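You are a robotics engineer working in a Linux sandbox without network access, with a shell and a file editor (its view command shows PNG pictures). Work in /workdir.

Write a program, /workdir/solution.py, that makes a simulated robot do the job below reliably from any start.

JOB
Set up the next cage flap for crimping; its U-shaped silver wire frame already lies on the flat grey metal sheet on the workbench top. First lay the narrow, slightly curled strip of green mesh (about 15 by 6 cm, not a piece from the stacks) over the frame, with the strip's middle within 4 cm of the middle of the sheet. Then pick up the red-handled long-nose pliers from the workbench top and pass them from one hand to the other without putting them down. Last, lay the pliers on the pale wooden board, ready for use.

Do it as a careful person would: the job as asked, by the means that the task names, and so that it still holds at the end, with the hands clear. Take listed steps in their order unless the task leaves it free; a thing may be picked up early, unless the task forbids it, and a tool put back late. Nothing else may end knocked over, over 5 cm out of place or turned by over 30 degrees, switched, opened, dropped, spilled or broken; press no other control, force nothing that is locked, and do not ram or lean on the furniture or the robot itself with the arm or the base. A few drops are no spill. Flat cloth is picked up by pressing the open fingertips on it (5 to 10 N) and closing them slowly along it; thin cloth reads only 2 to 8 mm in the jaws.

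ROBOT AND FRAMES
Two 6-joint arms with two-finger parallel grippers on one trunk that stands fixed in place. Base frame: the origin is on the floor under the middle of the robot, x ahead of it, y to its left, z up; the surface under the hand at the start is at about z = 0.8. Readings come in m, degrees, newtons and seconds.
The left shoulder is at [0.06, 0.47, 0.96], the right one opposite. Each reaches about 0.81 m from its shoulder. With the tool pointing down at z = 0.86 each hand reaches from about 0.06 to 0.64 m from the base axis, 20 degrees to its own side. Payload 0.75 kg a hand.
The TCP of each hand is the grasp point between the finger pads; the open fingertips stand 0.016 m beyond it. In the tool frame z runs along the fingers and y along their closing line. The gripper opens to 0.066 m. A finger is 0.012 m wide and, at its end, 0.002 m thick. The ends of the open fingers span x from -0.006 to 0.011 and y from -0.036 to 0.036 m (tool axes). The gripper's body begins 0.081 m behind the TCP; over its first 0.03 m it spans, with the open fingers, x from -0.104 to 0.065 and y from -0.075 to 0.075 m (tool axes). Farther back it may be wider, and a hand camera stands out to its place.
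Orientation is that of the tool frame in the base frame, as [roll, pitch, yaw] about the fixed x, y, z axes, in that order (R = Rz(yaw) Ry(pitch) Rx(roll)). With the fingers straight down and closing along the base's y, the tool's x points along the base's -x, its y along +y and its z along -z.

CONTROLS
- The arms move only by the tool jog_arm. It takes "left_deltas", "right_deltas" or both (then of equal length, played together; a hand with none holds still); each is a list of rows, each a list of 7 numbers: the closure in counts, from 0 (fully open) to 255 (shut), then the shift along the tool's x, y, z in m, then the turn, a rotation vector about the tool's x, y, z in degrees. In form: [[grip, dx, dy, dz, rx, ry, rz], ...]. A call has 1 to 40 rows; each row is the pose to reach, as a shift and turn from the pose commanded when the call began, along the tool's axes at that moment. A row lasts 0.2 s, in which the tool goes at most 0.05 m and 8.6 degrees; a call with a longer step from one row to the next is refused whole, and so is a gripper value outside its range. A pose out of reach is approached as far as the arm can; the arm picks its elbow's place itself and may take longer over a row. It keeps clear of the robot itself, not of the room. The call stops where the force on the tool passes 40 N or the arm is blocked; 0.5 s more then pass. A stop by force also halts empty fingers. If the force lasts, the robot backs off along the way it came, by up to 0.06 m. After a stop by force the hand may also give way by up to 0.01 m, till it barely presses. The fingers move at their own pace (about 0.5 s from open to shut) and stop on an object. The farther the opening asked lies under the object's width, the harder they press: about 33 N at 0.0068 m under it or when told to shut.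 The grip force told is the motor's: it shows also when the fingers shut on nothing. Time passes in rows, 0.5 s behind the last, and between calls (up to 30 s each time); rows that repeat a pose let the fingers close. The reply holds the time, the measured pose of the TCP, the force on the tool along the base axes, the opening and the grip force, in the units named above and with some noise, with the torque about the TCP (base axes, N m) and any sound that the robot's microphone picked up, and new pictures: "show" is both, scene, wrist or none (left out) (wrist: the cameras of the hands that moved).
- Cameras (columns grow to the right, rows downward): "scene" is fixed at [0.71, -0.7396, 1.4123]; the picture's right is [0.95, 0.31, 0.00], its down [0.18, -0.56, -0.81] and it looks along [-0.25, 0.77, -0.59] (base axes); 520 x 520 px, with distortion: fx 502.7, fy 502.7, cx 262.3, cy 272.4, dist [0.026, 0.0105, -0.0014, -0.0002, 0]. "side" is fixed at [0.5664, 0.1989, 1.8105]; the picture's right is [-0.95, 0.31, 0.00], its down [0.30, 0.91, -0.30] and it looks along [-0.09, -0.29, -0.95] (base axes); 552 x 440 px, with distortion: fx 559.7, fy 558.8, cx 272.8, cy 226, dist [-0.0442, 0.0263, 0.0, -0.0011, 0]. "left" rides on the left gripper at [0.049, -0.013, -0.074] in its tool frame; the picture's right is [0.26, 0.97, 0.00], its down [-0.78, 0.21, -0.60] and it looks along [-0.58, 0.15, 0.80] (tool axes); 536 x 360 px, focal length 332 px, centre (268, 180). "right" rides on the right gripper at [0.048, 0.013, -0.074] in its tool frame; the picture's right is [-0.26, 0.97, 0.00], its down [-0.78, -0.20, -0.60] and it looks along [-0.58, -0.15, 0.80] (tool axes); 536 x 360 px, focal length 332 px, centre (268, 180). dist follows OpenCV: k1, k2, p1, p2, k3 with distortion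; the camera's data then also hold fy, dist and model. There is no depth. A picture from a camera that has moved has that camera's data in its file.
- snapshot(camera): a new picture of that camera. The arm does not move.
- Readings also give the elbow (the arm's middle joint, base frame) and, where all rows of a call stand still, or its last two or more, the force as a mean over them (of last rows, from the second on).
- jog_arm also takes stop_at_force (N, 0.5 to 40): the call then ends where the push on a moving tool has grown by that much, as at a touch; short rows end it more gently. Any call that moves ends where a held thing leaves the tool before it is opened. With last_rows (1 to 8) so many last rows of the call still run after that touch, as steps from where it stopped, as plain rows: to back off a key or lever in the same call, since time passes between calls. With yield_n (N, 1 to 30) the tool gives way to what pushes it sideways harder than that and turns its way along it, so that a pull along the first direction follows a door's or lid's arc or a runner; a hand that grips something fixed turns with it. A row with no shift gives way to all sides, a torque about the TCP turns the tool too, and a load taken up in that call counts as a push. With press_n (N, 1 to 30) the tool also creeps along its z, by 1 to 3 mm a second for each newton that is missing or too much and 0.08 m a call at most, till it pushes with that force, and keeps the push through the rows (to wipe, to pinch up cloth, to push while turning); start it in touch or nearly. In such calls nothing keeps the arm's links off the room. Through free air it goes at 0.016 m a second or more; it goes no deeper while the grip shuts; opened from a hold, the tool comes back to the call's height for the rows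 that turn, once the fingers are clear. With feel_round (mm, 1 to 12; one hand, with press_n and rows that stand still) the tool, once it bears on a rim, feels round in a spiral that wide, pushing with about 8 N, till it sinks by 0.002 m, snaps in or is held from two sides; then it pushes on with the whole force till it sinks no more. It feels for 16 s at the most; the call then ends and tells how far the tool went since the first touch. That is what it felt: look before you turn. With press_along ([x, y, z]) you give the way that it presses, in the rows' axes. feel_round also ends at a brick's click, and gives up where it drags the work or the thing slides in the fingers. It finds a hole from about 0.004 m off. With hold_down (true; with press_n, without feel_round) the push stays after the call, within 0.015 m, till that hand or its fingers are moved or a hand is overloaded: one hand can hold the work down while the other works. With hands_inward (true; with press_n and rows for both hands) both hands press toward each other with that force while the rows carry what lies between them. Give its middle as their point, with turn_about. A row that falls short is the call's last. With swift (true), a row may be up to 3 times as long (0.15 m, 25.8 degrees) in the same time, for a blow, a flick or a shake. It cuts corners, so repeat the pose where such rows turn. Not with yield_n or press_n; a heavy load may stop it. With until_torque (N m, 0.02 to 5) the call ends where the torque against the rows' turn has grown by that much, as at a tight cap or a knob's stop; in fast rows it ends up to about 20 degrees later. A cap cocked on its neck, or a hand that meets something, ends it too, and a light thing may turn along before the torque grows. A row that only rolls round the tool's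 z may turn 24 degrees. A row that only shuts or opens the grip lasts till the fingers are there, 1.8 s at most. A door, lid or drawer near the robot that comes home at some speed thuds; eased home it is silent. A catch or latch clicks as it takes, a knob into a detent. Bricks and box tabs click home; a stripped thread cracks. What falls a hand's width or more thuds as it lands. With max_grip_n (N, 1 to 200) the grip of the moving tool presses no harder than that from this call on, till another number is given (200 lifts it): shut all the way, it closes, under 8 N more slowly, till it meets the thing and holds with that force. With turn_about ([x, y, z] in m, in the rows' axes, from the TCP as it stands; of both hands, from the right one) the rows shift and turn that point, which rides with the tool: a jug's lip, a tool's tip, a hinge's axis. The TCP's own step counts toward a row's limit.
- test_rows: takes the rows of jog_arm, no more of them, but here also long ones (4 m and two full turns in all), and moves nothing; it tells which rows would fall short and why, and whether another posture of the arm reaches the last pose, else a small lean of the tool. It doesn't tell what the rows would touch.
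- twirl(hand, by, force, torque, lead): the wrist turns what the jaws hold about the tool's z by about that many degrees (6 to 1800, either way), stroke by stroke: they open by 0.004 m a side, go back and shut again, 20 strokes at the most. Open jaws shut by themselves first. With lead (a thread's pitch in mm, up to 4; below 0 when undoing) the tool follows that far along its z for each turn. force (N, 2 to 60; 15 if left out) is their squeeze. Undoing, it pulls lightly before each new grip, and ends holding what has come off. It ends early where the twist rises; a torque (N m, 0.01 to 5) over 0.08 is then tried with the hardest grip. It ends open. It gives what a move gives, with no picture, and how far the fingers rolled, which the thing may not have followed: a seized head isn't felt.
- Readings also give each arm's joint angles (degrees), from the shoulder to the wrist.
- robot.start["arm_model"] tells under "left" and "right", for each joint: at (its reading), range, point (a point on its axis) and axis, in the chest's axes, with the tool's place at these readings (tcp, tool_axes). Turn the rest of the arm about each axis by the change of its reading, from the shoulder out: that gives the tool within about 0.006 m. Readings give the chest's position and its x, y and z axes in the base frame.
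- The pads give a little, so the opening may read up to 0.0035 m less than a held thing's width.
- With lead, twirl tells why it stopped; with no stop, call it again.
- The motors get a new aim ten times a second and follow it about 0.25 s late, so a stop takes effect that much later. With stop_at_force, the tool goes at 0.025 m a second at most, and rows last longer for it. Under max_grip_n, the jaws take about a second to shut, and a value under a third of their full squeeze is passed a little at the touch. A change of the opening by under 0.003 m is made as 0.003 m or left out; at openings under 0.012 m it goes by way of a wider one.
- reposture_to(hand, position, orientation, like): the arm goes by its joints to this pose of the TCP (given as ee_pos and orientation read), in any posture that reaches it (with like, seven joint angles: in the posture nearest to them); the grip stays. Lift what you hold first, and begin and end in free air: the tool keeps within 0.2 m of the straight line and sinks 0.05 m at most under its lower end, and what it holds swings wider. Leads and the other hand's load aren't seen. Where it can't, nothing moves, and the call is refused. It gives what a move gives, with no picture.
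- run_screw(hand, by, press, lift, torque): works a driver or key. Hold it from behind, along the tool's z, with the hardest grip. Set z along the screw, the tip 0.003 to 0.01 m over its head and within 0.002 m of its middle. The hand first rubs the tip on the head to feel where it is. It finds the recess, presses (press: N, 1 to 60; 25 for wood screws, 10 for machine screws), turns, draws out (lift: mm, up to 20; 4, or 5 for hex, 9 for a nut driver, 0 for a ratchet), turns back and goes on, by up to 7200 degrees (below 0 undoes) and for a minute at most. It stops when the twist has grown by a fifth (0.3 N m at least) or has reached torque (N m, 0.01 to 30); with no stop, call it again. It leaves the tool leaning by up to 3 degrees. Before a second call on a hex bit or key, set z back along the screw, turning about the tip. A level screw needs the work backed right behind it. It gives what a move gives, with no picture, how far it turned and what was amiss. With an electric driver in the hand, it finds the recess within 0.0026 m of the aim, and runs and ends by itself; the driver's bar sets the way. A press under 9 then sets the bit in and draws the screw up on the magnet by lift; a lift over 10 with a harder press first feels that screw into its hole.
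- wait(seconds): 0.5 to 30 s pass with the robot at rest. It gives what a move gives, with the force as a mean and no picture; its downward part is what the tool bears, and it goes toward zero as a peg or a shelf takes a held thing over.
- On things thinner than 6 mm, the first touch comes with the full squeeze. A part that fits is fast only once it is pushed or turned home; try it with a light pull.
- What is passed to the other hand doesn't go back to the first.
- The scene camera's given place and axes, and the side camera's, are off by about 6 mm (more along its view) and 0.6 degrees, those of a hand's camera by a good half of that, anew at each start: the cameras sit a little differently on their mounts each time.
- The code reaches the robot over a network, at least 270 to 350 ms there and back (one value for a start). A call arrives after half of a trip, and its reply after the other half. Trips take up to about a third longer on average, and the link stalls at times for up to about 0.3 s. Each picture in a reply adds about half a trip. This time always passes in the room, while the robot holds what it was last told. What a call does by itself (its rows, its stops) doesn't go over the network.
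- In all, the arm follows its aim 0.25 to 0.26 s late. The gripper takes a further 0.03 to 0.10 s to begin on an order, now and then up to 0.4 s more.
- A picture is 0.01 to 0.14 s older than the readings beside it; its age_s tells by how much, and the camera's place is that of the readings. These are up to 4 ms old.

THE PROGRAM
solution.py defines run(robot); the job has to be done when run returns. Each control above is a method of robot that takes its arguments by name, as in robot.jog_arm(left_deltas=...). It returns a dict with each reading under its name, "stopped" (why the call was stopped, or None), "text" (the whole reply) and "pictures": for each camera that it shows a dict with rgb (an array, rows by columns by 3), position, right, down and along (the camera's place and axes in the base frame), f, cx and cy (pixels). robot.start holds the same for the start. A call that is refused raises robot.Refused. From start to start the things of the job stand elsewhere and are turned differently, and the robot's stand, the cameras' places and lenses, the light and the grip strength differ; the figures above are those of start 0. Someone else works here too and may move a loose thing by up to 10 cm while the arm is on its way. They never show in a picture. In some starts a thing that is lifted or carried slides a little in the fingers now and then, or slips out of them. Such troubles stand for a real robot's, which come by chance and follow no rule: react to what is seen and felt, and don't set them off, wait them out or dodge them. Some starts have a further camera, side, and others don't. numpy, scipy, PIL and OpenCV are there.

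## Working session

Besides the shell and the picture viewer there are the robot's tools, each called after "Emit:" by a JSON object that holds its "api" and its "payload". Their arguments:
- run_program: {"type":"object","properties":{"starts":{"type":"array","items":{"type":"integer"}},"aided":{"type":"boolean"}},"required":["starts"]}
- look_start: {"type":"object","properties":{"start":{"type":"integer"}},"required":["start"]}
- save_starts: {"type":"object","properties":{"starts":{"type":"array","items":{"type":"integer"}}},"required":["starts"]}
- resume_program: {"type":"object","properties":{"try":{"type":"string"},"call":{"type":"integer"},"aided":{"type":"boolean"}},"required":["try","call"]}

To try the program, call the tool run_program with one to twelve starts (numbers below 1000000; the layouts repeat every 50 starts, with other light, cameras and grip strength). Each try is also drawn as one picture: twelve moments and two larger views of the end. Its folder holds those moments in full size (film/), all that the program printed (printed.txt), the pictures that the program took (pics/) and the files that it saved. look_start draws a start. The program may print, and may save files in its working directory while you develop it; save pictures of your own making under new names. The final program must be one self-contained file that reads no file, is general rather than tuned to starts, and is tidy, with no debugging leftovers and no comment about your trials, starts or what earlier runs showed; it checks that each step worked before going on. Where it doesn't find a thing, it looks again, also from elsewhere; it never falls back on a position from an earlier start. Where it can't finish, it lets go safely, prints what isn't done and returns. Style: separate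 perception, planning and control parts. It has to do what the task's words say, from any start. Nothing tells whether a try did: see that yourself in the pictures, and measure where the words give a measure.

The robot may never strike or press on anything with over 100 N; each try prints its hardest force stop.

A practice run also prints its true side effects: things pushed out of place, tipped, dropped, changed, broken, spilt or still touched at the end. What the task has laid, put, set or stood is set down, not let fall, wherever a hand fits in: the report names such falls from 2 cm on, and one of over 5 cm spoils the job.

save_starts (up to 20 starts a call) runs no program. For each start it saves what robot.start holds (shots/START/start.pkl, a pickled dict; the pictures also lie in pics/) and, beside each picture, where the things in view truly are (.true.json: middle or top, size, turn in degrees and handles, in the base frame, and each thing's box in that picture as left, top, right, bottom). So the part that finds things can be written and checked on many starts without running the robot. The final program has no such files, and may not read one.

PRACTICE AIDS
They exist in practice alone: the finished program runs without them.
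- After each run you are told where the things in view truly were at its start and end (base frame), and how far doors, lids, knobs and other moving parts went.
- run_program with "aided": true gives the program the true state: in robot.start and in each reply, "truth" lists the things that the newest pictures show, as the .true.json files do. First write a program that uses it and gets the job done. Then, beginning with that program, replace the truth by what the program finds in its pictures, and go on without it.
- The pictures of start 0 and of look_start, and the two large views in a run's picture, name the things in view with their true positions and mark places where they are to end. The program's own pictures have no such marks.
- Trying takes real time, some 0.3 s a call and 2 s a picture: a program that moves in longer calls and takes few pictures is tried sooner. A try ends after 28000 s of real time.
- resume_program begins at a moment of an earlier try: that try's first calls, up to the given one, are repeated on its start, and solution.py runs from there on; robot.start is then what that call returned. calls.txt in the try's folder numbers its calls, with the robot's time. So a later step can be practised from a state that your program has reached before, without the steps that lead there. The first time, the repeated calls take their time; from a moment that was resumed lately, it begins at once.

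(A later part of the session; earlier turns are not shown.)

Emit:
{"api": "run_program", "payload": {"starts": [321,322,323,324,325,326,327,328,329,330]}}

```text
start 321: the program ran to its end; ended at 219 s after 103 calls; force stops 0; side effects: none; picture: runs/069_start321/film.png
truly, at the start (base frame, m): curled fifteen by six centimetre mesh panel middle [0.37, 0.043, 0.807], turned 94.0 degrees; zinc sheet middle [0.41, -0.18, 0.801], turned -90.0 degrees; long-nose pliers middle [0.537, -0.015, 0.807], turned 25.0 degrees; cage base board middle [0.38, 0.2, 0.807], turned 0.0 degrees; wire frame middle [0.451, -0.159, 0.803], turned -90.0 degrees; long-nose pliers handle middle [0.508, -0.002, 0.807], turned to 0.0 degrees (shut 0.0, open 30.0); bottle cap middle [0.589, -0.381, 0.995], turned -70.0 degrees; water bottle middle [0.589, -0.381, 0.899], turned -70.0 degrees
truly, at the end (base frame, m): curled fifteen by six centimetre mesh panel middle [0.396, -0.171, 0.81], turned 0.0 degrees; zinc sheet middle [0.41, -0.18, 0.801], turned -90.0 degrees; long-nose pliers middle [0.383, 0.208, 0.822], turned 178.0 degrees; cage base board middle [0.38, 0.2, 0.807], turned 0.0 degrees; bottle cap middle [0.589, -0.381, 0.995], turned -70.0 degrees; long-nose pliers handle middle [0.403, 0.183, 0.822], turned to 0.8 degrees (shut 0.0, open 30.0); wire frame middle [0.451, -0.159, 0.803], turned -90.0 degrees; water bottle middle [0.589, -0.381, 0.899], turned -70.0 degrees
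truly, parts that move: long-nose pliers handle turns from 0 (shut) to 30 (open) degrees: 0 at the start, 0 to 0.8 on the way, 0.8 at the end; row of wire ends turns from 0 (shut) to 100 (open) degrees: -0 at the start, -0 to -0 on the way, -0 at the end; row of wire tips turns from 0 (shut) to 120 (open) degrees: -0 at the start, -0 to -0 on the way, -0 at the end
Done: the strip lies over the frame, and the pliers changed hands and lie on the board.

start 322: the program ran to its end; ended at 282 s after 131 calls; force stops 0; side effects: none; picture: runs/069_start322/film.png
truly, at the start (base frame, m): curled fifteen by six centimetre mesh panel middle [0.427, -0.029, 0.807], turned 106.0 degrees; zinc sheet middle [0.46, -0.23, 0.801], turned -90.0 degrees; long-nose pliers middle [0.729, -0.002, 0.807], turned -139.0 degrees; cage base board middle [0.353, 0.202, 0.807], turned -68.0 degrees; wire frame middle [0.501, -0.209, 0.803], turned -90.0 degrees; bottle cap middle [0.639, -0.431, 0.995], turned -70.0 degrees
truly, at the end (base frame, m): curled fifteen by six centimetre mesh panel middle [0.45, -0.218, 0.81], turned -179.0 degrees; zinc sheet middle [0.46, -0.23, 0.801], turned -90.0 degrees; long-nose pliers middle [0.347, 0.202, 0.822], turned -83.0 degrees; cage base board middle [0.353, 0.202, 0.807], turned -68.0 degrees; long-nose pliers handle middle [0.367, 0.226, 0.822], turned to 0.0 degrees (shut 0.0, open 30.0); wire frame middle [0.501, -0.209, 0.803], turned -90.0 degrees; bottle cap middle [0.639, -0.431, 0.995], turned -70.0 degrees
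truly, parts that move: long-nose pliers handle turns from 0 (shut) to 30 (open) degrees: 0 at the start, 0 to 0.1 on the way, 0 at the end; row of wire tips turns from 0 (shut) to 120 (open) degrees: -0 at the start, -0 to -0 on the way, -0 at the end
Done: the strip lies over the frame, and the pliers changed hands and lie on the board.

start 323: the program ran to its end; ended at 248 s after 119 calls; force stops 0; side effects: none; picture: runs/069_start323/film.png
truly, at the start (base frame, m): curled fifteen by six centimetre mesh panel middle [0.26, -0.053, 0.807], turned 93.0 degrees; zinc sheet middle [0.41, -0.23, 0.801], turned -90.0 degrees; long-nose pliers middle [0.674, -0.052, 0.807], turned -172.0 degrees; cage base board middle [0.318, 0.159, 0.807], turned 86.0 degrees; wire frame middle [0.451, -0.209, 0.803], turned -90.0 degrees; bottle cap middle [0.589, -0.431, 0.995], turned -70.0 degrees; water bottle middle [0.589, -0.431, 0.899], turned -70.0 degrees; long-nose pliers handle middle [0.697, -0.072, 0.807], turned to 0.0 degrees (shut 0.0, open 30.0)
truly, at the end (base frame, m): curled fifteen by six centimetre mesh panel middle [0.396, -0.219, 0.81], turned 0.0 degrees; zinc sheet middle [0.41, -0.23, 0.801], turned -90.0 degrees; long-nose pliers middle [0.308, 0.16, 0.822], turned -93.0 degrees; cage base board middle [0.318, 0.159, 0.807], turned 86.0 degrees; long-nose pliers handle middle [0.333, 0.18, 0.822], turned to 0.0 degrees (shut 0.0, open 30.0); wire frame middle [0.451, -0.209, 0.803], turned -90.0 degrees; bottle cap middle [0.589, -0.431, 0.995], turned -70.0 degrees; water bottle middle [0.589, -0.431, 0.899], turned -70.0 degrees
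truly, parts that move: long-nose pliers handle turns from 0 (shut) to 30 (open) degrees: 0 at the start, 0 to 0.1 on the way, 0 at the end; row of wire ends turns from 0 (shut) to 100 (open) degrees: -0 at the start, -0 to -0 on the way, -0 at the end; row of wire tips turns from 0 (shut) to 120 (open) degrees: -0 at the start, -0 to -0 on the way, -0 at the end; row of wire tips turns from 0 (shut) to 120 (open) degrees: -0 at the start, -0 to -0 on the way, -0 at the end; row of wire tips turns from 0 (shut) to 120 (open) degrees: -0 at the start, -0 to -0 on the way, -0 at the end; row of wire tips turns from 0 (shut) to 120 (open) degrees: -0 at the start, -0 to -0 on the way, -0 at the end; row of wire tips turns from 0 (shut) to 120 (open) degrees: -0 at the start, -0 to -0 on the way, -0 at the end; row of wire tips turns from 0 (shut) to 120 (open) degrees: -0 at the start, -0 to -0 on the way, -0 at the end
Done: the strip lies over the frame, and the pliers changed hands and lie on the board.

start 324: the program ran to its end; ended at 258 s after 115 calls; force stops 0; side effects: none; picture: runs/069_start324/film.png
truly, at the start (base frame, m): curled fifteen by six centimetre mesh panel middle [0.324, -0.07, 0.807], turned -144.0 degrees; zinc sheet middle [0.41, -0.23, 0.801], turned -90.0 degrees; long-nose pliers middle [0.65, -0.002, 0.807], turned -83.0 degrees; cage base board middle [0.347, 0.191, 0.807], turned -97.0 degrees; wire frame middle [0.451, -0.209, 0.803], turned -90.0 degrees; bottle cap middle [0.589, -0.431, 0.995], turned -70.0 degrees; water bottle middle [0.589, -0.431, 0.899], turned -70.0 degrees; long-nose pliers handle middle [0.671, 0.021, 0.807], turned to 0.0 degrees (shut 0.0, open 30.0); finished mesh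 flap middle [0.598, 0.294, 0.822], turned 138.0 degrees; finished mesh flap middle [0.597, 0.302, 0.829], turned 138.0 degrees; finished mesh flap middle [0.601, 0.296, 0.825], turned 137.0 degrees; finished mesh flap middle [0.594, 0.293, 0.812], turned 136.0 degrees; finished mesh flap middle [0.59, 0.299, 0.815], turned 135.0 degrees; finished mesh flap middle [0.602, 0.304, 0.836], turned 139.0 degrees; finished mesh flap middle [0.597, 0.306, 0.832], turned 134.0 degrees; finished mesh flap middle [0.592, 0.295, 0.808], turned 137.0 degrees
truly, at the end (base frame, m): curled fifteen by six centimetre mesh panel middle [0.4, -0.219, 0.81], turned 179.0 degrees; zinc sheet middle [0.41, -0.23, 0.801], turned -90.0 degrees; long-nose pliers middle [0.322, 0.182, 0.822], turned -113.0 degrees; cage base board middle [0.347, 0.191, 0.807], turned -97.0 degrees; wire frame middle [0.451, -0.209, 0.803], turned -90.0 degrees; long-nose pliers handle middle [0.352, 0.192, 0.822], turned to 1.0 degrees (shut 0.0, open 30.0); bottle cap middle [0.589, -0.431, 0.995], turned -70.0 degrees; water bottle middle [0.589, -0.431, 0.899], turned -70.0 degrees
truly, parts that move: long-nose pliers handle turns from 0 (shut) to 30 (open) degrees: 0 at the start, 0 to 1 on the way, 1 at the end; row of wire tips turns from 0 (shut) to 120 (open) degrees: -0 at the start, -0 to -0 on the way, -0 at the end; row of wire tips turns from 0 (shut) to 120 (open) degrees: -0 at the start, -0 to -0 on the way, -0 at the end; row of wire tips turns from 0 (shut) to 120 (open) degrees: -0 at the start, -0 to -0 on the way, -0 at the end; row of wire tips turns from 0 (shut) to 120 (open) degrees: -0 at the start, -0 to -0 on the way, -0 at the end; row of wire tips turns from 0 (shut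) to 120 (open) degrees: -0 at the start, -0 to -0 on the way, -0 at the end; row of wire tips turns from 0 (shut) to 120 (open) degrees: -0 at the start, -0 to -0 on the way, -0 at the end; row of wire tips turns from 0 (shut) to 120 (open) degrees: -0 at the start, -0 to -0 on the way, -0 at the end
Done: the strip lies over the frame, and the pliers changed hands and lie on the board.

start 325: the program ran to its end; ended at 215 s after 104 calls; force stops 0; side effects: none; picture: runs/069_start325/film.png
truly, at the start (base frame, m): curled fifteen by six centimetre mesh panel middle [0.356, -0.063, 0.807], turned 61.0 degrees; zinc sheet middle [0.41, -0.28, 0.801], turned -90.0 degrees; long-nose pliers middle [0.568, -0.052, 0.807], turned 163.0 degrees; cage base board middle [0.38, 0.1, 0.807], turned 0.0 degrees; wire frame middle [0.451, -0.259, 0.803], turned -90.0 degrees; water bottle middle [0.589, -0.481, 0.899], turned -70.0 degrees; long-nose pliers handle middle [0.581, -0.081, 0.807], turned to 0.0 degrees (shut 0.0, open 30.0); finished mesh flap middle [0.598, 0.244, 0.822], turned 138.0 degrees; finished mesh flap middle [0.597, 0.252, 0.829], turned 138.0 degrees; finished mesh flap middle [0.601, 0.246, 0.825], turned 137.0 degrees; mesh square middle [0.741, 0.083, 0.848], turned -90.0 degrees; finished mesh flap middle [0.594, 0.243, 0.812], turned 136.0 degrees; finished mesh flap middle [0.59, 0.249, 0.815], turned 135.0 degrees; finished mesh flap middle [0.597, 0.256, 0.832], turned 134.0 degrees; finished mesh flap middle [0.602, 0.254, 0.836], turned 139.0 degrees; mesh square middle [0.742, 0.083, 0.846], turned -90.0 degrees
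truly, at the end (base frame, m): curled fifteen by six centimetre mesh panel middle [0.405, -0.27, 0.81], turned -1.0 degrees; zinc sheet middle [0.41, -0.28, 0.801], turned -90.0 degrees; long-nose pliers middle [0.382, 0.089, 0.822], turned -1.0 degrees; cage base board middle [0.381, 0.097, 0.807], turned 0.0 degrees; wire frame middle [0.451, -0.259, 0.803], turned -90.0 degrees; long-nose pliers handle middle [0.362, 0.113, 0.822], turned to 0.8 degrees (shut 0.0, open 30.0); water bottle middle [0.589, -0.481, 0.899], turned -70.0 degrees
truly, parts that move: long-nose pliers handle turns from 0 (shut) to 30 (open) degrees: 0 at the start, 0 to 0.8 on the way, 0.8 at the end; row of wire tips turns from 0 (shut) to 120 (open) degrees: -0 at the start, -0 to -0 on the way, -0 at the end; row of wire tips turns from 0 (shut) to 120 (open) degrees: -0 at the start, -0 to -0 on the way, -0 at the end; row of wire tips turns from 0 (shut) to 120 (open) degrees: -0 at the start, -0 to -0 on the way, -0 at the end; row of wire tips turns from 0 (shut) to 120 (open) degrees: -0 at the start, -0 to -0 on the way, -0 at the end; row of wire tips turns from 0 (shut) to 120 (open) degrees: -0 at the start, -0 to -0 on the way, -0 at the end; row of wire tips turns from 0 (shut) to 120 (open) degrees: -0 at the start, -0 to -0 on the way, -0 at the end; row of wire tips turns from 0 (shut) to 120 (open) degrees: -0 at the start, -0 to -0 on the way, -0 at the end
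Done: the strip lies over the frame, and the pliers changed hands and lie on the board.

start 326: the program ran to its end; ended at 273 s after 127 calls; force stops 1, the hardest at 40 N; side effects: none; picture: runs/069_start326/film.png
truly, at the start (base frame, m): curled fifteen by six centimetre mesh panel middle [0.363, 0.023, 0.807], turned -76.0 degrees; zinc sheet middle [0.41, -0.18, 0.801], turned -90.0 degrees; long-nose pliers middle [0.523, 0.049, 0.807], turned 11.0 degrees; cage base board middle [0.309, 0.287, 0.807], turned -70.0 degrees; wire frame middle [0.451, -0.159, 0.803], turned -90.0 degrees; long-nose pliers handle middle [0.498, 0.068, 0.807], turned to 0.0 degrees (shut 0.0, open 30.0); bottle cap middle [0.589, -0.381, 0.995], turned -70.0 degrees; finished mesh flap middle [0.598, 0.344, 0.822], turned 138.0 degrees; finished mesh flap middle [0.597, 0.352, 0.829], turned 138.0 degrees; finished mesh flap middle [0.601, 0.346, 0.825], turned 137.0 degrees; finished mesh flap middle [0.602, 0.354, 0.836], turned 139.0 degrees; finished mesh flap middle [0.597, 0.356, 0.832], turned 134.0 degrees; finished mesh flap middle [0.594, 0.343, 0.812], turned 136.0 degrees; finished mesh flap middle [0.59, 0.349, 0.815], turned 135.0 degrees; water bottle middle [0.589, -0.381, 0.899], turned -70.0 degrees; finished mesh flap middle [0.592, 0.345, 0.808], turned 137.0 degrees
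truly, at the end (base frame, m): curled fifteen by six centimetre mesh panel middle [0.4, -0.169, 0.81], turned 180.0 degrees; zinc sheet middle [0.41, -0.18, 0.801], turned -90.0 degrees; long-nose pliers middle [0.334, 0.287, 0.822], turned 99.0 degrees; cage base board middle [0.309, 0.287, 0.807], turned -70.0 degrees; long-nose pliers handle middle [0.313, 0.263, 0.822], turned to 1.7 degrees (shut 0.0, open 30.0); bottle cap middle [0.589, -0.381, 0.995], turned -70.0 degrees; wire frame middle [0.451, -0.159, 0.803], turned -90.0 degrees; water bottle middle [0.589, -0.381, 0.899], turned -70.0 degrees
truly, parts that move: long-nose pliers handle turns from 0 (shut) to 30 (open) degrees: 0 at the start, 0 to 1.7 on the way, 1.7 at the end; row of wire ends turns from 0 (shut) to 100 (open) degrees: -0 at the start, -0 to -0 on the way, -0 at the end; row of wire tips turns from 0 (shut) to 120 (open) degrees: -0 at the start, -0 to -0 on the way, -0 at the end
Trying again: the right hand was stopped: stopped in row 1 (right hand): the force on the tool passed its limit at 40 N (the readings are from after the stop); the commanded pose is now the measured one.
Done: the strip lies over the frame, and the pliers changed hands and lie on the board.

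start 327: the program ran to its end; ended at 214 s after 100 calls; force stops 0; side effects: none; picture: runs/069_start327/film.png
truly, at the start (base frame, m): curled fifteen by six centimetre mesh panel middle [0.432, -0.048, 0.807], turned 38.0 degrees; zinc sheet middle [0.46, -0.23, 0.801], turned -90.0 degrees; long-nose pliers middle [0.62, -0.05, 0.807], turned -122.0 degrees; cage base board middle [0.43, 0.15, 0.807], turned 0.0 degrees; wire frame middle [0.501, -0.209, 0.803], turned -90.0 degrees; bottle cap middle [0.639, -0.431, 0.995], turned -70.0 degrees; long-nose pliers handle middle [0.65, -0.044, 0.807], turned to 0.0 degrees (shut 0.0, open 30.0); water bottle middle [0.639, -0.431, 0.899], turned -70.0 degrees
truly, at the end (base frame, m): curled fifteen by six centimetre mesh panel middle [0.447, -0.221, 0.81], turned 0.0 degrees; zinc sheet middle [0.46, -0.23, 0.801], turned -90.0 degrees; long-nose pliers middle [0.432, 0.139, 0.822], turned -1.0 degrees; cage base board middle [0.43, 0.15, 0.807], turned 0.0 degrees; wire frame middle [0.501, -0.209, 0.803], turned -90.0 degrees; long-nose pliers handle middle [0.412, 0.163, 0.822], turned to 0.5 degrees (shut 0.0, open 30.0); bottle cap middle [0.639, -0.431, 0.995], turned -70.0 degrees
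truly, parts that move: long-nose pliers handle turns from 0 (shut) to 30 (open) degrees: 0 at the start, 0 to 0.6 on the way, 0.5 at the end
Done: the strip lies over the frame, and the pliers changed hands and lie on the board.

start 328: the program ran to its end; ended at 296 s after 137 calls; force stops 0; side effects: none; picture: runs/069_start328/film.png
truly, at the start (base frame, m): curled fifteen by six centimetre mesh panel middle [0.29, -0.032, 0.807], turned -14.0 degrees; zinc sheet middle [0.41, -0.23, 0.801], turned -90.0 degrees; long-nose pliers middle [0.673, -0.063, 0.807], turned -179.0 degrees; cage base board middle [0.38, 0.15, 0.807], turned 0.0 degrees; wire frame middle [0.451, -0.209, 0.803], turned -90.0 degrees; bottle cap middle [0.589, -0.431, 0.995], turned -70.0 degrees; mesh square middle [0.741, 0.133, 0.848], turned -90.0 degrees; finished mesh flap middle [0.598, 0.294, 0.822], turned 138.0 degrees; mesh square middle [0.742, 0.133, 0.846], turned -90.0 degrees; mesh square middle [0.742, 0.133, 0.844], turned -90.0 degrees; finished mesh flap middle [0.597, 0.302, 0.829], turned 138.0 degrees; finished mesh flap middle [0.601, 0.296, 0.825], turned 137.0 degrees; mesh square middle [0.742, 0.133, 0.842], turned -90.0 degrees; spike stand middle [0.726, 0.133, 0.867], turned -90.0 degrees; finished mesh flap middle [0.594, 0.293, 0.812], turned 136.0 degrees; finished mesh flap middle [0.59, 0.299, 0.815], turned 135.0 degrees
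truly, at the end (base frame, m): curled fifteen by six centimetre mesh panel middle [0.401, -0.218, 0.81], turned 179.0 degrees; zinc sheet middle [0.41, -0.23, 0.801], turned -90.0 degrees; long-nose pliers middle [0.382, 0.14, 0.822], turned 0.0 degrees; cage base board middle [0.38, 0.151, 0.807], turned 0.0 degrees; wire frame middle [0.451, -0.209, 0.803], turned -90.0 degrees; long-nose pliers handle middle [0.361, 0.163, 0.822], turned to 0.0 degrees (shut 0.0, open 30.0); bottle cap middle [0.589, -0.431, 0.995], turned -70.0 degrees; water bottle middle [0.589, -0.431, 0.899], turned -70.0 degrees
truly, parts that move: row of wire tips turns from 0 (shut) to 120 (open) degrees: -0 at the start, -0 to -0 on the way, -0 at the end; row of wire ends turns from 0 (shut) to 100 (open) degrees: 0 at the start, 0 to 0 on the way, 0 at the end; row of wire tips turns from 0 (shut) to 120 (open) degrees: -0 at the start, -0 to -0 on the way, -0 at the end; long-nose pliers handle turns from 0 (shut) to 30 (open) degrees: 0 at the start, 0 to 0.4 on the way, 0 at the end; row of wire tips turns from 0 (shut) to 120 (open) degrees: -0 at the start, -0 to -0 on the way, -0 at the end; row of wire tips turns from 0 (shut) to 120 (open) degrees: -0 at the start, -0 to -0 on the way, -0 at the end; row of wire tips turns from 0 (shut) to 120 (open) degrees: -0 at the start, -0 to -0 on the way, -0 at the end; row of wire tips turns from 0 (shut) to 120 (open) degrees: 0 at the start, 0 to 0 on the way, 0 at the end
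Trying again: the right hand was stopped: stopped in row 24 (right hand): the held thing left the tool; the commanded pose is now the measured one.
Done: the strip lies over the frame, and the pliers changed hands and lie on the board.

start 329: the program ran to its end; ended at 317 s after 131 calls; force stops 0; side effects: nose pliers was dragged, not carried; picture: runs/069_start329/film.png
truly, at the start (base frame, m): curled fifteen by six centimetre mesh panel middle [0.383, -0.052, 0.807], turned -147.0 degrees; zinc sheet middle [0.46, -0.28, 0.801], turned -90.0 degrees; long-nose pliers middle [0.766, -0.083, 0.807], turned -175.0 degrees; cage base board middle [0.43, 0.1, 0.807], turned 0.0 degrees; wire frame middle [0.501, -0.259, 0.803], turned -90.0 degrees; bottle cap middle [0.639, -0.481, 0.995], turned -70.0 degrees; water bottle middle [0.639, -0.481, 0.899], turned -70.0 degrees; finished mesh flap middle [0.648, 0.244, 0.822], turned 138.0 degrees; finished mesh flap middle [0.647, 0.252, 0.829], turned 138.0 degrees; finished mesh flap middle [0.651, 0.246, 0.825], turned 137.0 degrees; finished mesh flap middle [0.644, 0.243, 0.812], turned 136.0 degrees; finished mesh flap middle [0.64, 0.249, 0.815], turned 135.0 degrees; finished mesh flap middle [0.652, 0.254, 0.836], turned 139.0 degrees; finished mesh flap middle [0.647, 0.256, 0.832], turned 134.0 degrees; finished mesh flap middle [0.642, 0.245, 0.808], turned 137.0 degrees; finished mesh flap middle [0.641, 0.248, 0.802], turned 131.0 degrees
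truly, at the end (base frame, m): curled fifteen by six centimetre mesh panel middle [0.447, -0.269, 0.81], turned 180.0 degrees; zinc sheet middle [0.46, -0.28, 0.801], turned -90.0 degrees; long-nose pliers middle [0.794, -0.067, 0.807], turned -167.0 degrees; cage base board middle [0.43, 0.1, 0.807], turned 0.0 degrees; wire frame middle [0.501, -0.259, 0.803], turned -90.0 degrees; bottle cap middle [0.639, -0.481, 0.995], turned -70.0 degrees
truly, parts that move: long-nose pliers handle turns from 0 (shut) to 30 (open) degrees: 0 at the start, 0 to 0 on the way, 0 at the end; row of wire tips turns from 0 (shut) to 120 (open) degrees: -0 at the start, -0 to -0 on the way, -0 at the end; row of wire tips turns from 0 (shut) to 120 (open) degrees: -0 at the start, -0 to -0 on the way, -0 at the end; row of wire tips turns from 0 (shut) to 120 (open) degrees: -0 at the start, -0 to -0 on the way, -0 at the end; row of wire tips turns from 0 (shut) to 120 (open) degrees: -0 at the start, -0 to -0 on the way, -0 at the end; row of wire tips turns from 0 (shut) to 120 (open) degrees: -0 at the start, -0 to -0 on the way, -0 at the end; row of wire ends turns from 0 (shut) to 100 (open) degrees: -0 at the start, -0 to -0 on the way, -0 at the end; row of wire ends turns from 0 (shut) to 100 (open) degrees: 0 at the start, 0 to 0 on the way, 0 at the end
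Trying again: the right hand was stopped: stopped in row 3 (right hand): the held thing left the tool; the commanded pose is now the measured one.
Trying again: the pliers lie out of reach.
Trying again: the pliers lie out of reach.
Trying again: the pliers lie out of reach.
Trying again: the pliers lie out of reach.
Not done: pass the pliers from hand to hand; lay the pliers on the board. In the end the pliers lie out of reach.

start 330: the program ran to its end; ended at 226 s after 107 calls; force stops 0; side effects: none; picture: runs/069_start330/film.png
truly, at the start (base frame, m): curled fifteen by six centimetre mesh panel middle [0.362, -0.005, 0.807], turned 154.0 degrees; zinc sheet middle [0.41, -0.23, 0.801], turned -90.0 degrees; long-nose pliers middle [0.672, -0.121, 0.807], turned -177.0 degrees; cage base board middle [0.356, 0.197, 0.807], turned 95.0 degrees; wire frame middle [0.451, -0.209, 0.803], turned -90.0 degrees; bottle cap middle [0.589, -0.431, 0.995], turned -70.0 degrees; water bottle middle [0.589, -0.431, 0.899], turned -70.0 degrees
truly, at the end (base frame, m): curled fifteen by six centimetre mesh panel middle [0.4, -0.22, 0.81], turned -1.0 degrees; zinc sheet middle [0.41, -0.23, 0.801], turned -90.0 degrees; long-nose pliers middle [0.349, 0.195, 0.822], turned -84.0 degrees; cage base board middle [0.356, 0.197, 0.807], turned 95.0 degrees; long-nose pliers handle middle [0.371, 0.218, 0.822], turned to 0.8 degrees (shut 0.0, open 30.0); wire frame middle [0.451, -0.209, 0.803], turned -90.0 degrees; bottle cap middle [0.589, -0.431, 0.995], turned -70.0 degrees; water bottle middle [0.589, -0.431, 0.899], turned -70.0 degrees
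truly, parts that move: row of wire tips turns from 0 (shut) to 120 (open) degrees: -0 at the start, -0 to -0 on the way, -0 at the end; row of wire tips turns from 0 (shut) to 120 (open) degrees: -0 at the start, -0 to -0 on the way, -0 at the end; long-nose pliers handle turns from 0 (shut) to 30 (open) degrees: 0 at the start, 0 to 0.8 on the way, 0.8 at the end
Done: the strip lies over the frame, and the pliers changed hands and lie on the board.
```

```bash
cd /workdir; cat dev/brief.py; cat dev/pics.py; grep -n "" runs/069_start329/notes.txt | sed -n '38,90p' | cut -c1-220
```

```text
import sys,glob,re
for d in sorted(glob.glob(f'/workdir/runs/{sys.argv[1]}*')):
    print('==',d.split('/')[-1])
    for l in open(d+'/notes.txt'):
        if re.search(sys.argv[2] if len(sys.argv)>2 else 'RAISED|!|meeting|squeeze|overlap|moved.*True|laid -> False|everywhere',l): print('  ',l.strip()[:200])
import sys,pickle,glob; sys.path.insert(0,'/workdir/dev'); import lib,cv2,numpy as np
ims=[]
for spec in sys.argv[2:]:
    run,calls=spec.split(':'); log=pickle.load(open(glob.glob(f'/workdir/runs/{run}')[0]+'/log.pkl','rb'))
    for i in eval('['+calls+']'):
        for c,p in log[i][2]['pictures'].items():
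            im=p['rgb']; im=cv2.resize(im,(int(im.shape[1]*360/im.shape[0]),360)); cv2.putText(im,f'{run[-7:]} {i} {c}',(5,18),0,0.6,(255,255,0),2); ims.append(im)
lib.save('/workdir/m1.png',lib.grid(ims,int(sys.argv[1])))
38:49 trace [2] 0.008 -> None err [ 1.5 -2.2 -0. ] dz 0.0 0.3 F [-1.3, -0.5, -9.3] e80 p69
39:50 set_down r (0.453,-0.269,0.817 y0 t0) -> None 
40:51 swing (0.363,-0.298,1.019 y-155 t0) -> None err [-0.3 -1.7 -5.6] dz 5.6 0.9 F [12.2, 6.9, 2.6] e88 p83
41:52 search [1] . -> <(0.467,-0.279,0.802 y0 t0) 0.7075> sheet_cue
42:52 search [1] . -> <(0.450,-0.269,0.809 y0 t0) 0.7895> mesh_cue
43:52 strip_is_laid -> True 
44:53 swing (0.240,-0.330,1.080 y180 t10) -> None err [ 2.5 -1.5 -0.1] dz 0.6 0.7 F [9.9, 4.6, 4.3] e96 p102
45:54 swing (0.350,0.146,1.002 y135 t0) -> None err [ 2.5 -2.4  5.7] dz -5.7 1.5 F [-11.2, 13.6, -4.0] e69 p85
46:55 search [1] . -> <(0.429,0.101,0.815 y-1 t0) 0.7061> board_cue
47:56 swing (0.220,0.380,1.080 y180 t10) -> None err [-2.1 -1.3 -3.3] dz 2.9 0.9 F [10.5, -6.1, 6.2] e100 p104
48:57 swing (0.624,-0.154,0.897 y-153 t40) -> None err [10.   1.6  5.2] dz -10.4 1.5 F [-17.4, -9.7, 1.8] e60 p32
49:58 search [1] . -> <(0.748,-0.092,0.807 y-174 t0) 0.6898> red_cue
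50:58 measure_pliers [1] -> (0.746,-0.094,0.807 y-173 t0) 
51:58 choose_hand -> <Move 12.7 [r (0.033, 0.0) t57 k10] (0.744,-0.088,0.807 y-163 t0) .> 
52:58 measure_pliers [1] -> (0.745,-0.094,0.807 y-173 t0) 
53:59 swing (0.599,-0.123,0.905 y-163 t40) -> None err [9.2 1.4 8.8] dz -12.7 0.9 F [-0.8, -2.1, -8.7] e59 p35
54:60 measure_pliers [2] -> (0.745,-0.093,0.807 y-175 t0) 
55:60 last_look [r (0.033, 0.0) t57 k10] . -> Move 12.6 [r (0.033, 0.0) t57 k10] (0.744,-0.087,0.807 y-165 t0) 
56:62 swing (0.684,-0.101,0.842 y-165 t57) -> None err [-0.2 -1.2  1.2] dz -0.5 0.0 F [-16.0, -12.0, 8.7] e42 p22
57:63 trace [1] 0.004 -> None err [0.3 0.3 3. ] dz -1.9 0.1 F [19.1, 14.8, -10.2] e47 p22
58:64 trace [1] 0.004 -> None err [ 7.1 -0.4  1.1] dz -6.5 0.5 F [-16.2, -12.0, 8.2] e44 p21
59:65 trace [1] 0.004 -> None err [-0.7 -0.2  0.6] dz 0.2 0.2 F [-18.5, -13.6, 7.1] e38 p22
60:66 trace [1] 0.004 -> None err [ 0.5  0.2 -0.2] dz -0.4 0.1 F [-20.1, -16.4, 8.2] e34 p23
61:67 trace [1] 0.004 -> None err [-1.2 -0.2 -0.5] dz 1.2 0.1 F [-19.9, -16.4, 7.4] e29 p25
62:68 squeeze 5 -> None w9.9 z818.9
63:70 trace [2] 0.008 -> None err [-7.   0.8 -0.2] dz 5.9 0.8 F [21.0, 15.7, -7.9] e46 p24
64:72 swing (0.625,-0.141,0.897 y-152 t40) -> None err [-6.7 -2.5 -3.5] dz 7.0 0.9 F [19.8, 12.5, -4.6] e56 p33
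65:73 search [1] . -> <(0.751,-0.084,0.807 y-168 t0) 0.7411> red_cue
66:73 measure_pliers [1] -> (0.750,-0.087,0.807 y-165 t0) 
67:73 choose_hand -> <Move 11.9 [r (0.038, 0.0) t57 k0] (0.692,-0.103,0.807 y-165 t0) .> 
68:73 measure_pliers [1] -> (0.749,-0.088,0.807 y-165 t0) 
69:74 swing (0.601,-0.101,0.905 y-165 t40) -> None err [1.6 0.7 0.3] dz -1.3 0.1 F [-13.9, -13.1, -0.8] e53 p40
70:75 measure_pliers [2] -> (0.750,-0.086,0.807 y-166 t0) 
71:75 last_look [r (0.038, 0.0) t57 k0] . -> Move 12.0 [r (0.038, 0.0) t57 k0] (0.691,-0.101,0.807 y-166 t0) 
72:77 swing (0.685,-0.102,0.845 y-166 t57) -> None err [ 2.7 -0.3 -0.3] dz -2.1 0.5 F [-16.5, -12.7, 7.1] e42 p23
73:78 trace [1] 0.004 -> None err [-5.8  0.6 -0.8] dz 5.3 0.6 F [19.9, 14.9, -9.1] e48 p23
74:79 trace [1] 0.004 -> None err [3.6 1.6 1. ] dz -3.6 0.3 F [-16.4, -12.7, 7.3] e43 p22
75:80 trace [1] 0.004 -> None err [ 1.  -0.8  0.1] dz -0.9 0.4 F [-19.5, -14.5, 8.3] e38 p24
76:81 trace [1] 0.004 -> None err [0.5 0.2 0.6] dz -0.8 0.2 F [-19.9, -16.2, 7.0] e33 p24
77:82 trace [1] 0.004 -> None err [ 0.2  1.2 -0.4] dz 0.1 0.3 F [-20.8, -17.2, 7.4] e28 p26
78:83 squeeze 7 -> None w8.8 z820.6
79:   ! 84 jog_arm ['stopped in row 3 (right hand): the held thing left the tool; the commanded pose is now the measured one']
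80:84 trace [12] 0.008 RAISED the right hand was stopped: stopped in row 3 (right hand): the held thing left the tool; the commanded pose is now the measured one
81:87 trace [2] 0.008 -> None err [ 4.1 -0.9  2.2] dz -4.6 0.4 F [19.1, 13.2, -8.7] e51 p23
82:89 trace [2] 0.008 -> None err [1.7 0.3 2.7] dz -2.9 0.4 F [15.8, 11.9, -5.9] e60 p26
83:90 swing (0.240,-0.330,1.080 y180 t10) -> None err [ 1.9 -0.7 -4.9] dz 5.2 1.9 F [9.1, 5.3, 5.3] e96 p102
84:91 swing (0.666,-0.212,0.897 y-127 t40) -> None err [6.3 0.9 3.5] dz -6.7 1.3 F [-22.4, -6.2, 1.5] e46 p49
85:92 search [1] . -> <(0.782,-0.078,0.807 y-166 t0) 0.66> red_cue
86:93 swing (0.558,-0.041,0.936 y-177 t40) -> None err [ 3.3 -0.6  3.9] dz -5.1 0.9 F [-16.2, -20.8, -3.2] e36 p61
87:94 search [1] . -> <(0.782,-0.078,0.807 y-168 t0) 0.8259> red_cue
88:94 measure_pliers [1] -> (0.779,-0.078,0.807 y-168 t0) 
89:95 swing (0.390,-0.014,0.987 y-98 t10) -> None err [-0.1 -0.6  7.9] dz -7.8 0.6 F [0.5, -0.6, -8.4] e35 p88
90:96 search [1] . -> <(0.435,0.101,0.815 y0 t0) 0.729> board_cue
```

```bash
cd /workdir; grep -n -B12 -A6 "force on the tool" runs/069_start326/notes.txt | cut -c1-240 | head -60; echo; grep -n -B10 -A4 "left the tool" runs/069_start328/notes.txt | cut -c1-240 | head -40
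```

```text
47-57 swing (0.220,0.380,1.080 y180 t10) -> None err [ 1.1 -1.2  2. ] dz -1.8 0.5 F [0.6, -0.7, -8.5] e102 p104
48-58 swing (0.432,-0.004,0.887 y-130 t20) -> None err [ 4.9 -5.2  9.7] dz -10.8 1.6 F [-11.7, -16.1, 0.3] e53 p57
49-59 search [1] . -> <(0.550,0.064,0.807 y12 t0) 0.8541> red_cue
50-59 measure_pliers [1] -> (0.548,0.061,0.807 y11 t0) 
51-59 choose_hand -> <Move 1.6 [r END t44 k0.0] None .> 
52-59 measure_pliers [1] -> (0.548,0.061,0.807 y11 t0) 
53-60 swing (0.382,0.039,0.914 y-166 t20) -> None err [ 1.1 -1.8 -1.2] dz 0.8 0.4 F [-11.8, -23.0, -2.9] e38 p74
54-61 measure_pliers [2] -> (0.550,0.062,0.807 y11 t0) 
55-61 last_look [r END t44 k0.0] . -> Move 1.6 [r END t44 k0.0] None 
56-63 swing (0.472,0.025,0.861 y-166 t44) -> None err [1.7 1.2 0.3] dz -1.4 0.2 F [1.7, 3.6, 4.1] e53 p45
57-64 trace [1] 0.005 -> None err [-1.2 -0.6 -0.8] dz 1.4 0.2 F [-11.2, -15.5, 4.9] e52 p43
58-65 trace [1] 0.004 -> None err [-4.   1.1 -1.5] dz 3.8 0.5 F [-2.7, 1.6, 9.8] e51 p41
59:   ! 66 jog_arm ['stops so far: 1, the hardest at 40 N', 'stopped in row 1 (right hand): the force on the tool passed its limit at 40 N (the readings are from after the stop); the commanded pose is now the measured one']
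60:66 squeeze 200 RAISED the right hand was stopped: stopped in row 1 (right hand): the force on the tool passed its limit at 40 N (the readings are from after the stop); the commanded pose is now the measured one
61-   ! 67 reposture_to ['stops so far: 1, the hardest at 40 N']
62-   ! 68 jog_arm ['stops so far: 1, the hardest at 40 N']
63-   ! 69 jog_arm ['stops so far: 1, the hardest at 40 N']
64-69 trace [2] 0.008 -> None err [ 1.6 -0.2  2.1] dz -2.6 0.2 F [10.6, 18.2, -6.0] e58 p46
65-   ! 70 jog_arm ['stops so far: 1, the hardest at 40 N']
66-   ! 71 jog_arm ['stops so far: 1, the hardest at 40 N']

20-31 search [1] . -> <(0.297,-0.030,0.809 y165 t0) 0.7249> mesh_cue
21-31 measure_strip . 0.016 -> (0.299,-0.030,0.813 y166 t0) 
22-31 strip_move (0.407,-0.216,0.817 y0 t0) -> <right (0.003,0.000,0.007 y180 t0) (0.407,-0.216,0.817 y0 t0)> 
23-32 swing (0.297,-0.030,0.870 y-14 t0) -> None err [-1.2  0.1  0.7] dz -0.7 0.5 F [-9.1, -16.2, -0.2] e63 p72
24-33 measure_strip . <0.005 0.03> -> (0.298,-0.029,0.813 y166 t0) 
25-34 swing (0.296,-0.029,0.840 y-14 t0) -> None err [-0.6  0.2 -0.2] dz 0.2 0.3 F [1.8, 3.0, 6.0] e65 p68
26-35 measure_strip . <0.005 0.03> -> (0.299,-0.029,0.813 y166 t0) 
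27-36 trace [1] 0.004 -> None err [-2.1 -1.1  0.5] dz -0.5 0.3 F [1.3, 4.1, 4.8] e66 p65
28-37 squeeze 6 -> None w60.4 z818.1
29-38 trace [1] 0.008 -> None err [-1.1  0.1  7.2] dz -7.2 0.8 F [-0.3, -2.6, -7.1] e63 p71
30:   ! 39 jog_arm ['stopped in row 24 (right hand): the held thing left the tool; the commanded pose is now the measured one']
31:39 swing (0.410,-0.216,0.854 y180 t0) . RAISED the right hand was stopped: stopped in row 24 (right hand): the held thing left the tool; the commanded pose is now the measured one
32-41 squeeze 6 -> None w0.0 z849.8
33-43 trace [2] 0.008 -> None err [-0.3  1.  -1.4] dz 1.4 0.5 F [-1.1, -0.9, -9.1] e71 p77
34-45 swing (0.240,-0.330,1.080 y180 t10) -> None err [ 2.7 -0.6 -5.2] dz 5.6 1.5 F [7.7, 7.4, 4.7] e94 p103
35-45 strip_move (0.407,-0.216,0.817 y0 t0) -> <right (0.003,0.000,0.007 y180 t0) (0.407,-0.216,0.817 y0 t0)> 
```

```bash
cd /workdir; ls dev; for f in $(ls dev/e*.py | sort -V); do echo "== $f: $(grep -m2 -E '^#|\"\"\"' $f | tr '\n' ' ' | cut -c1-200)"; done; grep -l "press_n" dev/*.py
```

```text
an10.py
an11.py
an12.py
an13.py
an14.py
an15.py
an16.py
an17.py
an18.py
an19.py
an20.py
an21.py
an3.py
an30.py
an31.py
an32.py
an33.py
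an34.py
an35.py
an36.py
an37.py
an38.py
an39.py
an4.py
an40.py
an41.py
an42.py
an43.py
an44.py
an5.py
an6.py
an7.py
an8.py
an9.py
base.py
brief.py
e1.py
e10.py
e11.py
e12.py
e13.py
e14.py
e15.py
e16.py
e2.py
e20.py
e21.py
e22.py
e23.py
e24.py
e3.py
e30.py
e31.py
e32.py
e33.py
e34.py
e35.py
e36.py
e37.py
e4.py
e5.py
e6.py
e7.py
e8.py
e9.py
gripfit.py
gripfit2.py
gripfit3.py
ids.txt
lib.py
log.py
mk.sh
off.py
pics.py
plan.py
reach.py
res.py
seam.py
seams.py
sheet.py
t1.py
t2.py
table.py
tips.pkl
tug.sh
zoom.py
== dev/e1.py: 
== dev/e2.py: 
== dev/e3.py: 
== dev/e4.py: 
== dev/e5.py: 
== dev/e6.py:     """tool pose in pliers frame P""" 
== dev/e7.py: 
== dev/e8.py: 
== dev/e9.py: 
== dev/e10.py: 
== dev/e11.py: 
== dev/e12.py: 
== dev/e13.py: 
== dev/e14.py: 
== dev/e15.py: 
== dev/e16.py: 
== dev/e20.py: 
== dev/e21.py: 
== dev/e22.py: 
== dev/e23.py: 
== dev/e24.py: 
== dev/e30.py: 
== dev/e31.py: # ---- fault injection: lose each load once on its way ---- 
== dev/e32.py: 
== dev/e33.py: 
== dev/e34.py: 
== dev/e35.py: 
== dev/e36.py: 
== dev/e37.py: grep: warning: stray \ before "
grep: warning: stray \ before "
grep: warning: stray \ before "
grep: warning: stray \ before "
grep: warning: stray \ before "
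grep: warning: stray \ before "
grep: warning: stray \ before "
grep: warning: stray \ before "
grep: warning: stray \ before "
grep: warning: stray \ before "
grep: warning: stray \ before "
grep: warning: stray \ before "
grep: warning: stray \ before "
grep: warning: stray \ before "
grep: warning: stray \ before "
grep: warning: stray \ before "
grep: warning: stray \ before "
grep: warning: stray \ before "
grep: warning: stray \ before "
grep: warning: stray \ before "
grep: warning: stray \ before "
grep: warning: stray \ before "
grep: warning: stray \ before "
grep: warning: stray \ before "
grep: warning: stray \ before "
grep: warning: stray \ before "
grep: warning: stray \ before "
grep: warning: stray \ before "
grep: warning: stray \ before "
grep: warning: stray \ before "
grep: warning: stray \ before "
grep: warning: stray \ before "
grep: warning: stray \ before "
grep: warning: stray \ before "
grep: warning: stray \ before "
grep: warning: stray \ before "
grep: warning: stray \ before "
grep: warning: stray \ before "
grep: warning: stray \ before "
grep: warning: stray \ before "
grep: warning: stray \ before "
grep: warning: stray \ before "
grep: warning: stray \ before "
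grep: warning: stray \ before "
grep: warning: stray \ before "
grep: warning: stray \ before "
grep: warning: stray \ before "
grep: warning: stray \ before "
grep: warning: stray \ before "
grep: warning: stray \ before "
grep: warning: stray \ before "
grep: warning: stray \ before "
grep: warning: stray \ before "
grep: warning: stray \ before "
grep: warning: stray \ before "
grep: warning: stray \ before "
grep: warning: stray \ before "
grep: warning: stray \ before "
grep: warning: stray \ before "
grep: warning: stray \ before "
grep: warning: stray \ before "
grep: warning: stray \ before "
grep: warning: stray \ before "
grep: warning: stray \ before "
grep: warning: stray \ before "
grep: warning: stray \ before "
grep: warning: stray \ before "
grep: warning: stray \ before "
grep: warning: stray \ before "
grep: warning: stray \ before "
grep: warning: stray \ before "
grep: warning: stray \ before "
grep: warning: stray \ before "
grep: warning: stray \ before "
grep: warning: stray \ before "
grep: warning: stray \ before "
grep: warning: stray \ before "
grep: warning: stray \ before "
grep: warning: stray \ before "
grep: warning: stray \ before "
grep: warning: stray \ before "
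grep: warning: stray \ before "
grep: warning: stray \ before "
grep: warning: stray \ before "
grep: warning: stray \ before "
grep: warning: stray \ before "
grep: warning: stray \ before "
```

```bash
cd /workdir; cat dev/e36.py; ls runs | awk -F_ '{a[$1]=a[$1]" "substr($2,6)} END{for(k in a) print k":"a[k]}' | sort | tail -45
```

```text
def tp(reply):
    t=[t for t in reply['truth'] if t['name']=='long-nose pliers']
    if not t: return None
    t=t[0]; P=flat_pose(*t['centre'],t['yaw']); return flat_pose(*P.apply([0.024,0.0097,0])[:2],0.807,t['yaw'])
def quiet(f,*a,**k):
    try: f(*a,**k); return ''
    except Trouble as e: return 'L' if 'left the tool' in str(e) else 'S'
def run(robot):
    robot=LOG[0]=Logged(robot)
    try: exp(robot)
    except Exception: print(traceback.format_exc()[-200:])
    finally: robot.save(); open('notes.txt','w').write('\n'.join(NOTES)+'\n')
def exp(robot):
    job=Job(robot); job.survey(); hand='right' if job.things['pliers'].yaw<0 else 'left'
    shot=job.inspect(hand,'pliers'); job.measure_pliers([shot])
    job.last_look(Grip(hand,TUG_SITES[0],50),shot)
    seen=job.things['pliers']; T=tp(robot.snapshot(camera=hand)); bias=seen.p-T.p; dyaw=seen.yaw-T.yaw; home=seen
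    def now():
        T=tp(robot.snapshot(camera=hand)) or tp(robot.snapshot(camera='scene'))
        return flat_pose(*T.p+bias,T.yaw+dyaw)
    arm=job.arms[hand]; P=home
    out=open('table.txt','w'); rng=np.random.default_rng(int(abs(seen.p[1])*1e6))
    sh=arm.model.shoulder; b=bearing(seen.p-sh)
    def radius(P): return np.linalg.norm((P.apply([0.05,0,0])-sh)[:2])
    r0=radius(P)-0.012
    for k in range(14):
        if radius(P)>r0+0.026: print('lost',file=out); break
        u,dz=(0.045 if k==0 else rng.choice([0.040,0.047])),rng.uniform(0.002,0.004)
        if radius(P)>r0+0.005: u=0.047
        force=[2,3][k%2]; stepwise=(k//2)%2==0
        g=Grip(hand,replace(TUG_SITES[0],u=u),57,0); tool=(P@g.hold).shifted(dz*UP)
        quiet(arm.open_to,0.03); quiet(arm.open_to,0.03)
        s0=quiet(arm.glide_to,tool,heading(P.yaw+180))
        arm.closure=255; s1=quiet(arm.send,[arm.aim]*10,max_grip_n=force)
        w=arm.width; f=job.rig.reply[hand+"_finger_force"]; z2=arm.pose.p[2]-tool.p[2]+dz; Q=now(); d=(P.inverse()@Q)
        o=f'F{force} h{z2*1e3:.1f} u{u*1e3:.0f} e{arm.angles[2]:.0f} {s0}{s1} w{w*1e3:.1f} f{f} d {d.p[0]*1e3:.0f},{d.p[1]*1e3:.0f},{d.yaw:.0f}'
        a=arm.pose
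        for L in ((0.003,0.007,0.012,0.02,0.035) if stepwise else (0.035,)):
            s2=quiet(arm.trace,[a.shifted(L*heading(P.yaw)+0.001*UP)],0.006); R=now(); d=Q.inverse()@R; m=P.R.T@(arm.pose.p-a.p)*1e3
            o+=f' |{s2} {m[0]:.0f},{m[1]:.0f},{m[2]:.0f} r{np.linalg.norm(rotvec(arm.pose.R@a.R.T)):.0f} w{arm.width*1e3:.1f} f{job.rig.reply[hand+"_finger_force"]:.0f} p{d.p[0]*1e3:.0f}'
            if s2: break
        if d.p[0]>0.015 and not s2: quiet(arm.trace,[arm.pose.at_height(a.p[2]).shifted(-(r0-radius(R))*heading(P.yaw))],0.005)
        quiet(arm.open_to,0.03); quiet(arm.open_to,0.03); quiet(job.back_off,arm)
        P=now(); print(o,file=out,flush=True)
    job.withdraw(); job.rest(hand); robot.snapshot(camera=hand)
025: 9
026: 9
027: 9
028: 9
029: 9
030: 9
031: 9
032: 9
033: 1 3 5
034: 10 16 3 6
035: 11 13 22 39 9
036: 15
037: 15 28
038: 23 30
039: 11 17 22 36
040: 11 17 22 36
041: 23
042: 36
043: 36
044: 36
045: 11 36 61 86
046: 23 28 30
047: 61 67 72 86
048: 12 14 18 19 2 4 7 8
049: 7
050: 7
051: 7
052: 7 8
053: 22 8
054: 22 8
055: 10 15 20 21 22 23 24 25 7 8
056: 26 27 28 29 30 31 32 33 34 35
057: 53 55 56 66 68 76
058: 111 117 122 136 161 167 172 186
059: 22
060: 23
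061: 28 30
062: 167 22
063: 167 22
064: 167 22
065: 301 302 303 304 305 306 307 308 309 310
066: 304 309
067: 304 309
068: 311 312 313 314 315 316 317 318 319 320
069: 321 322 323 324 325 326 327 328 329 330
```

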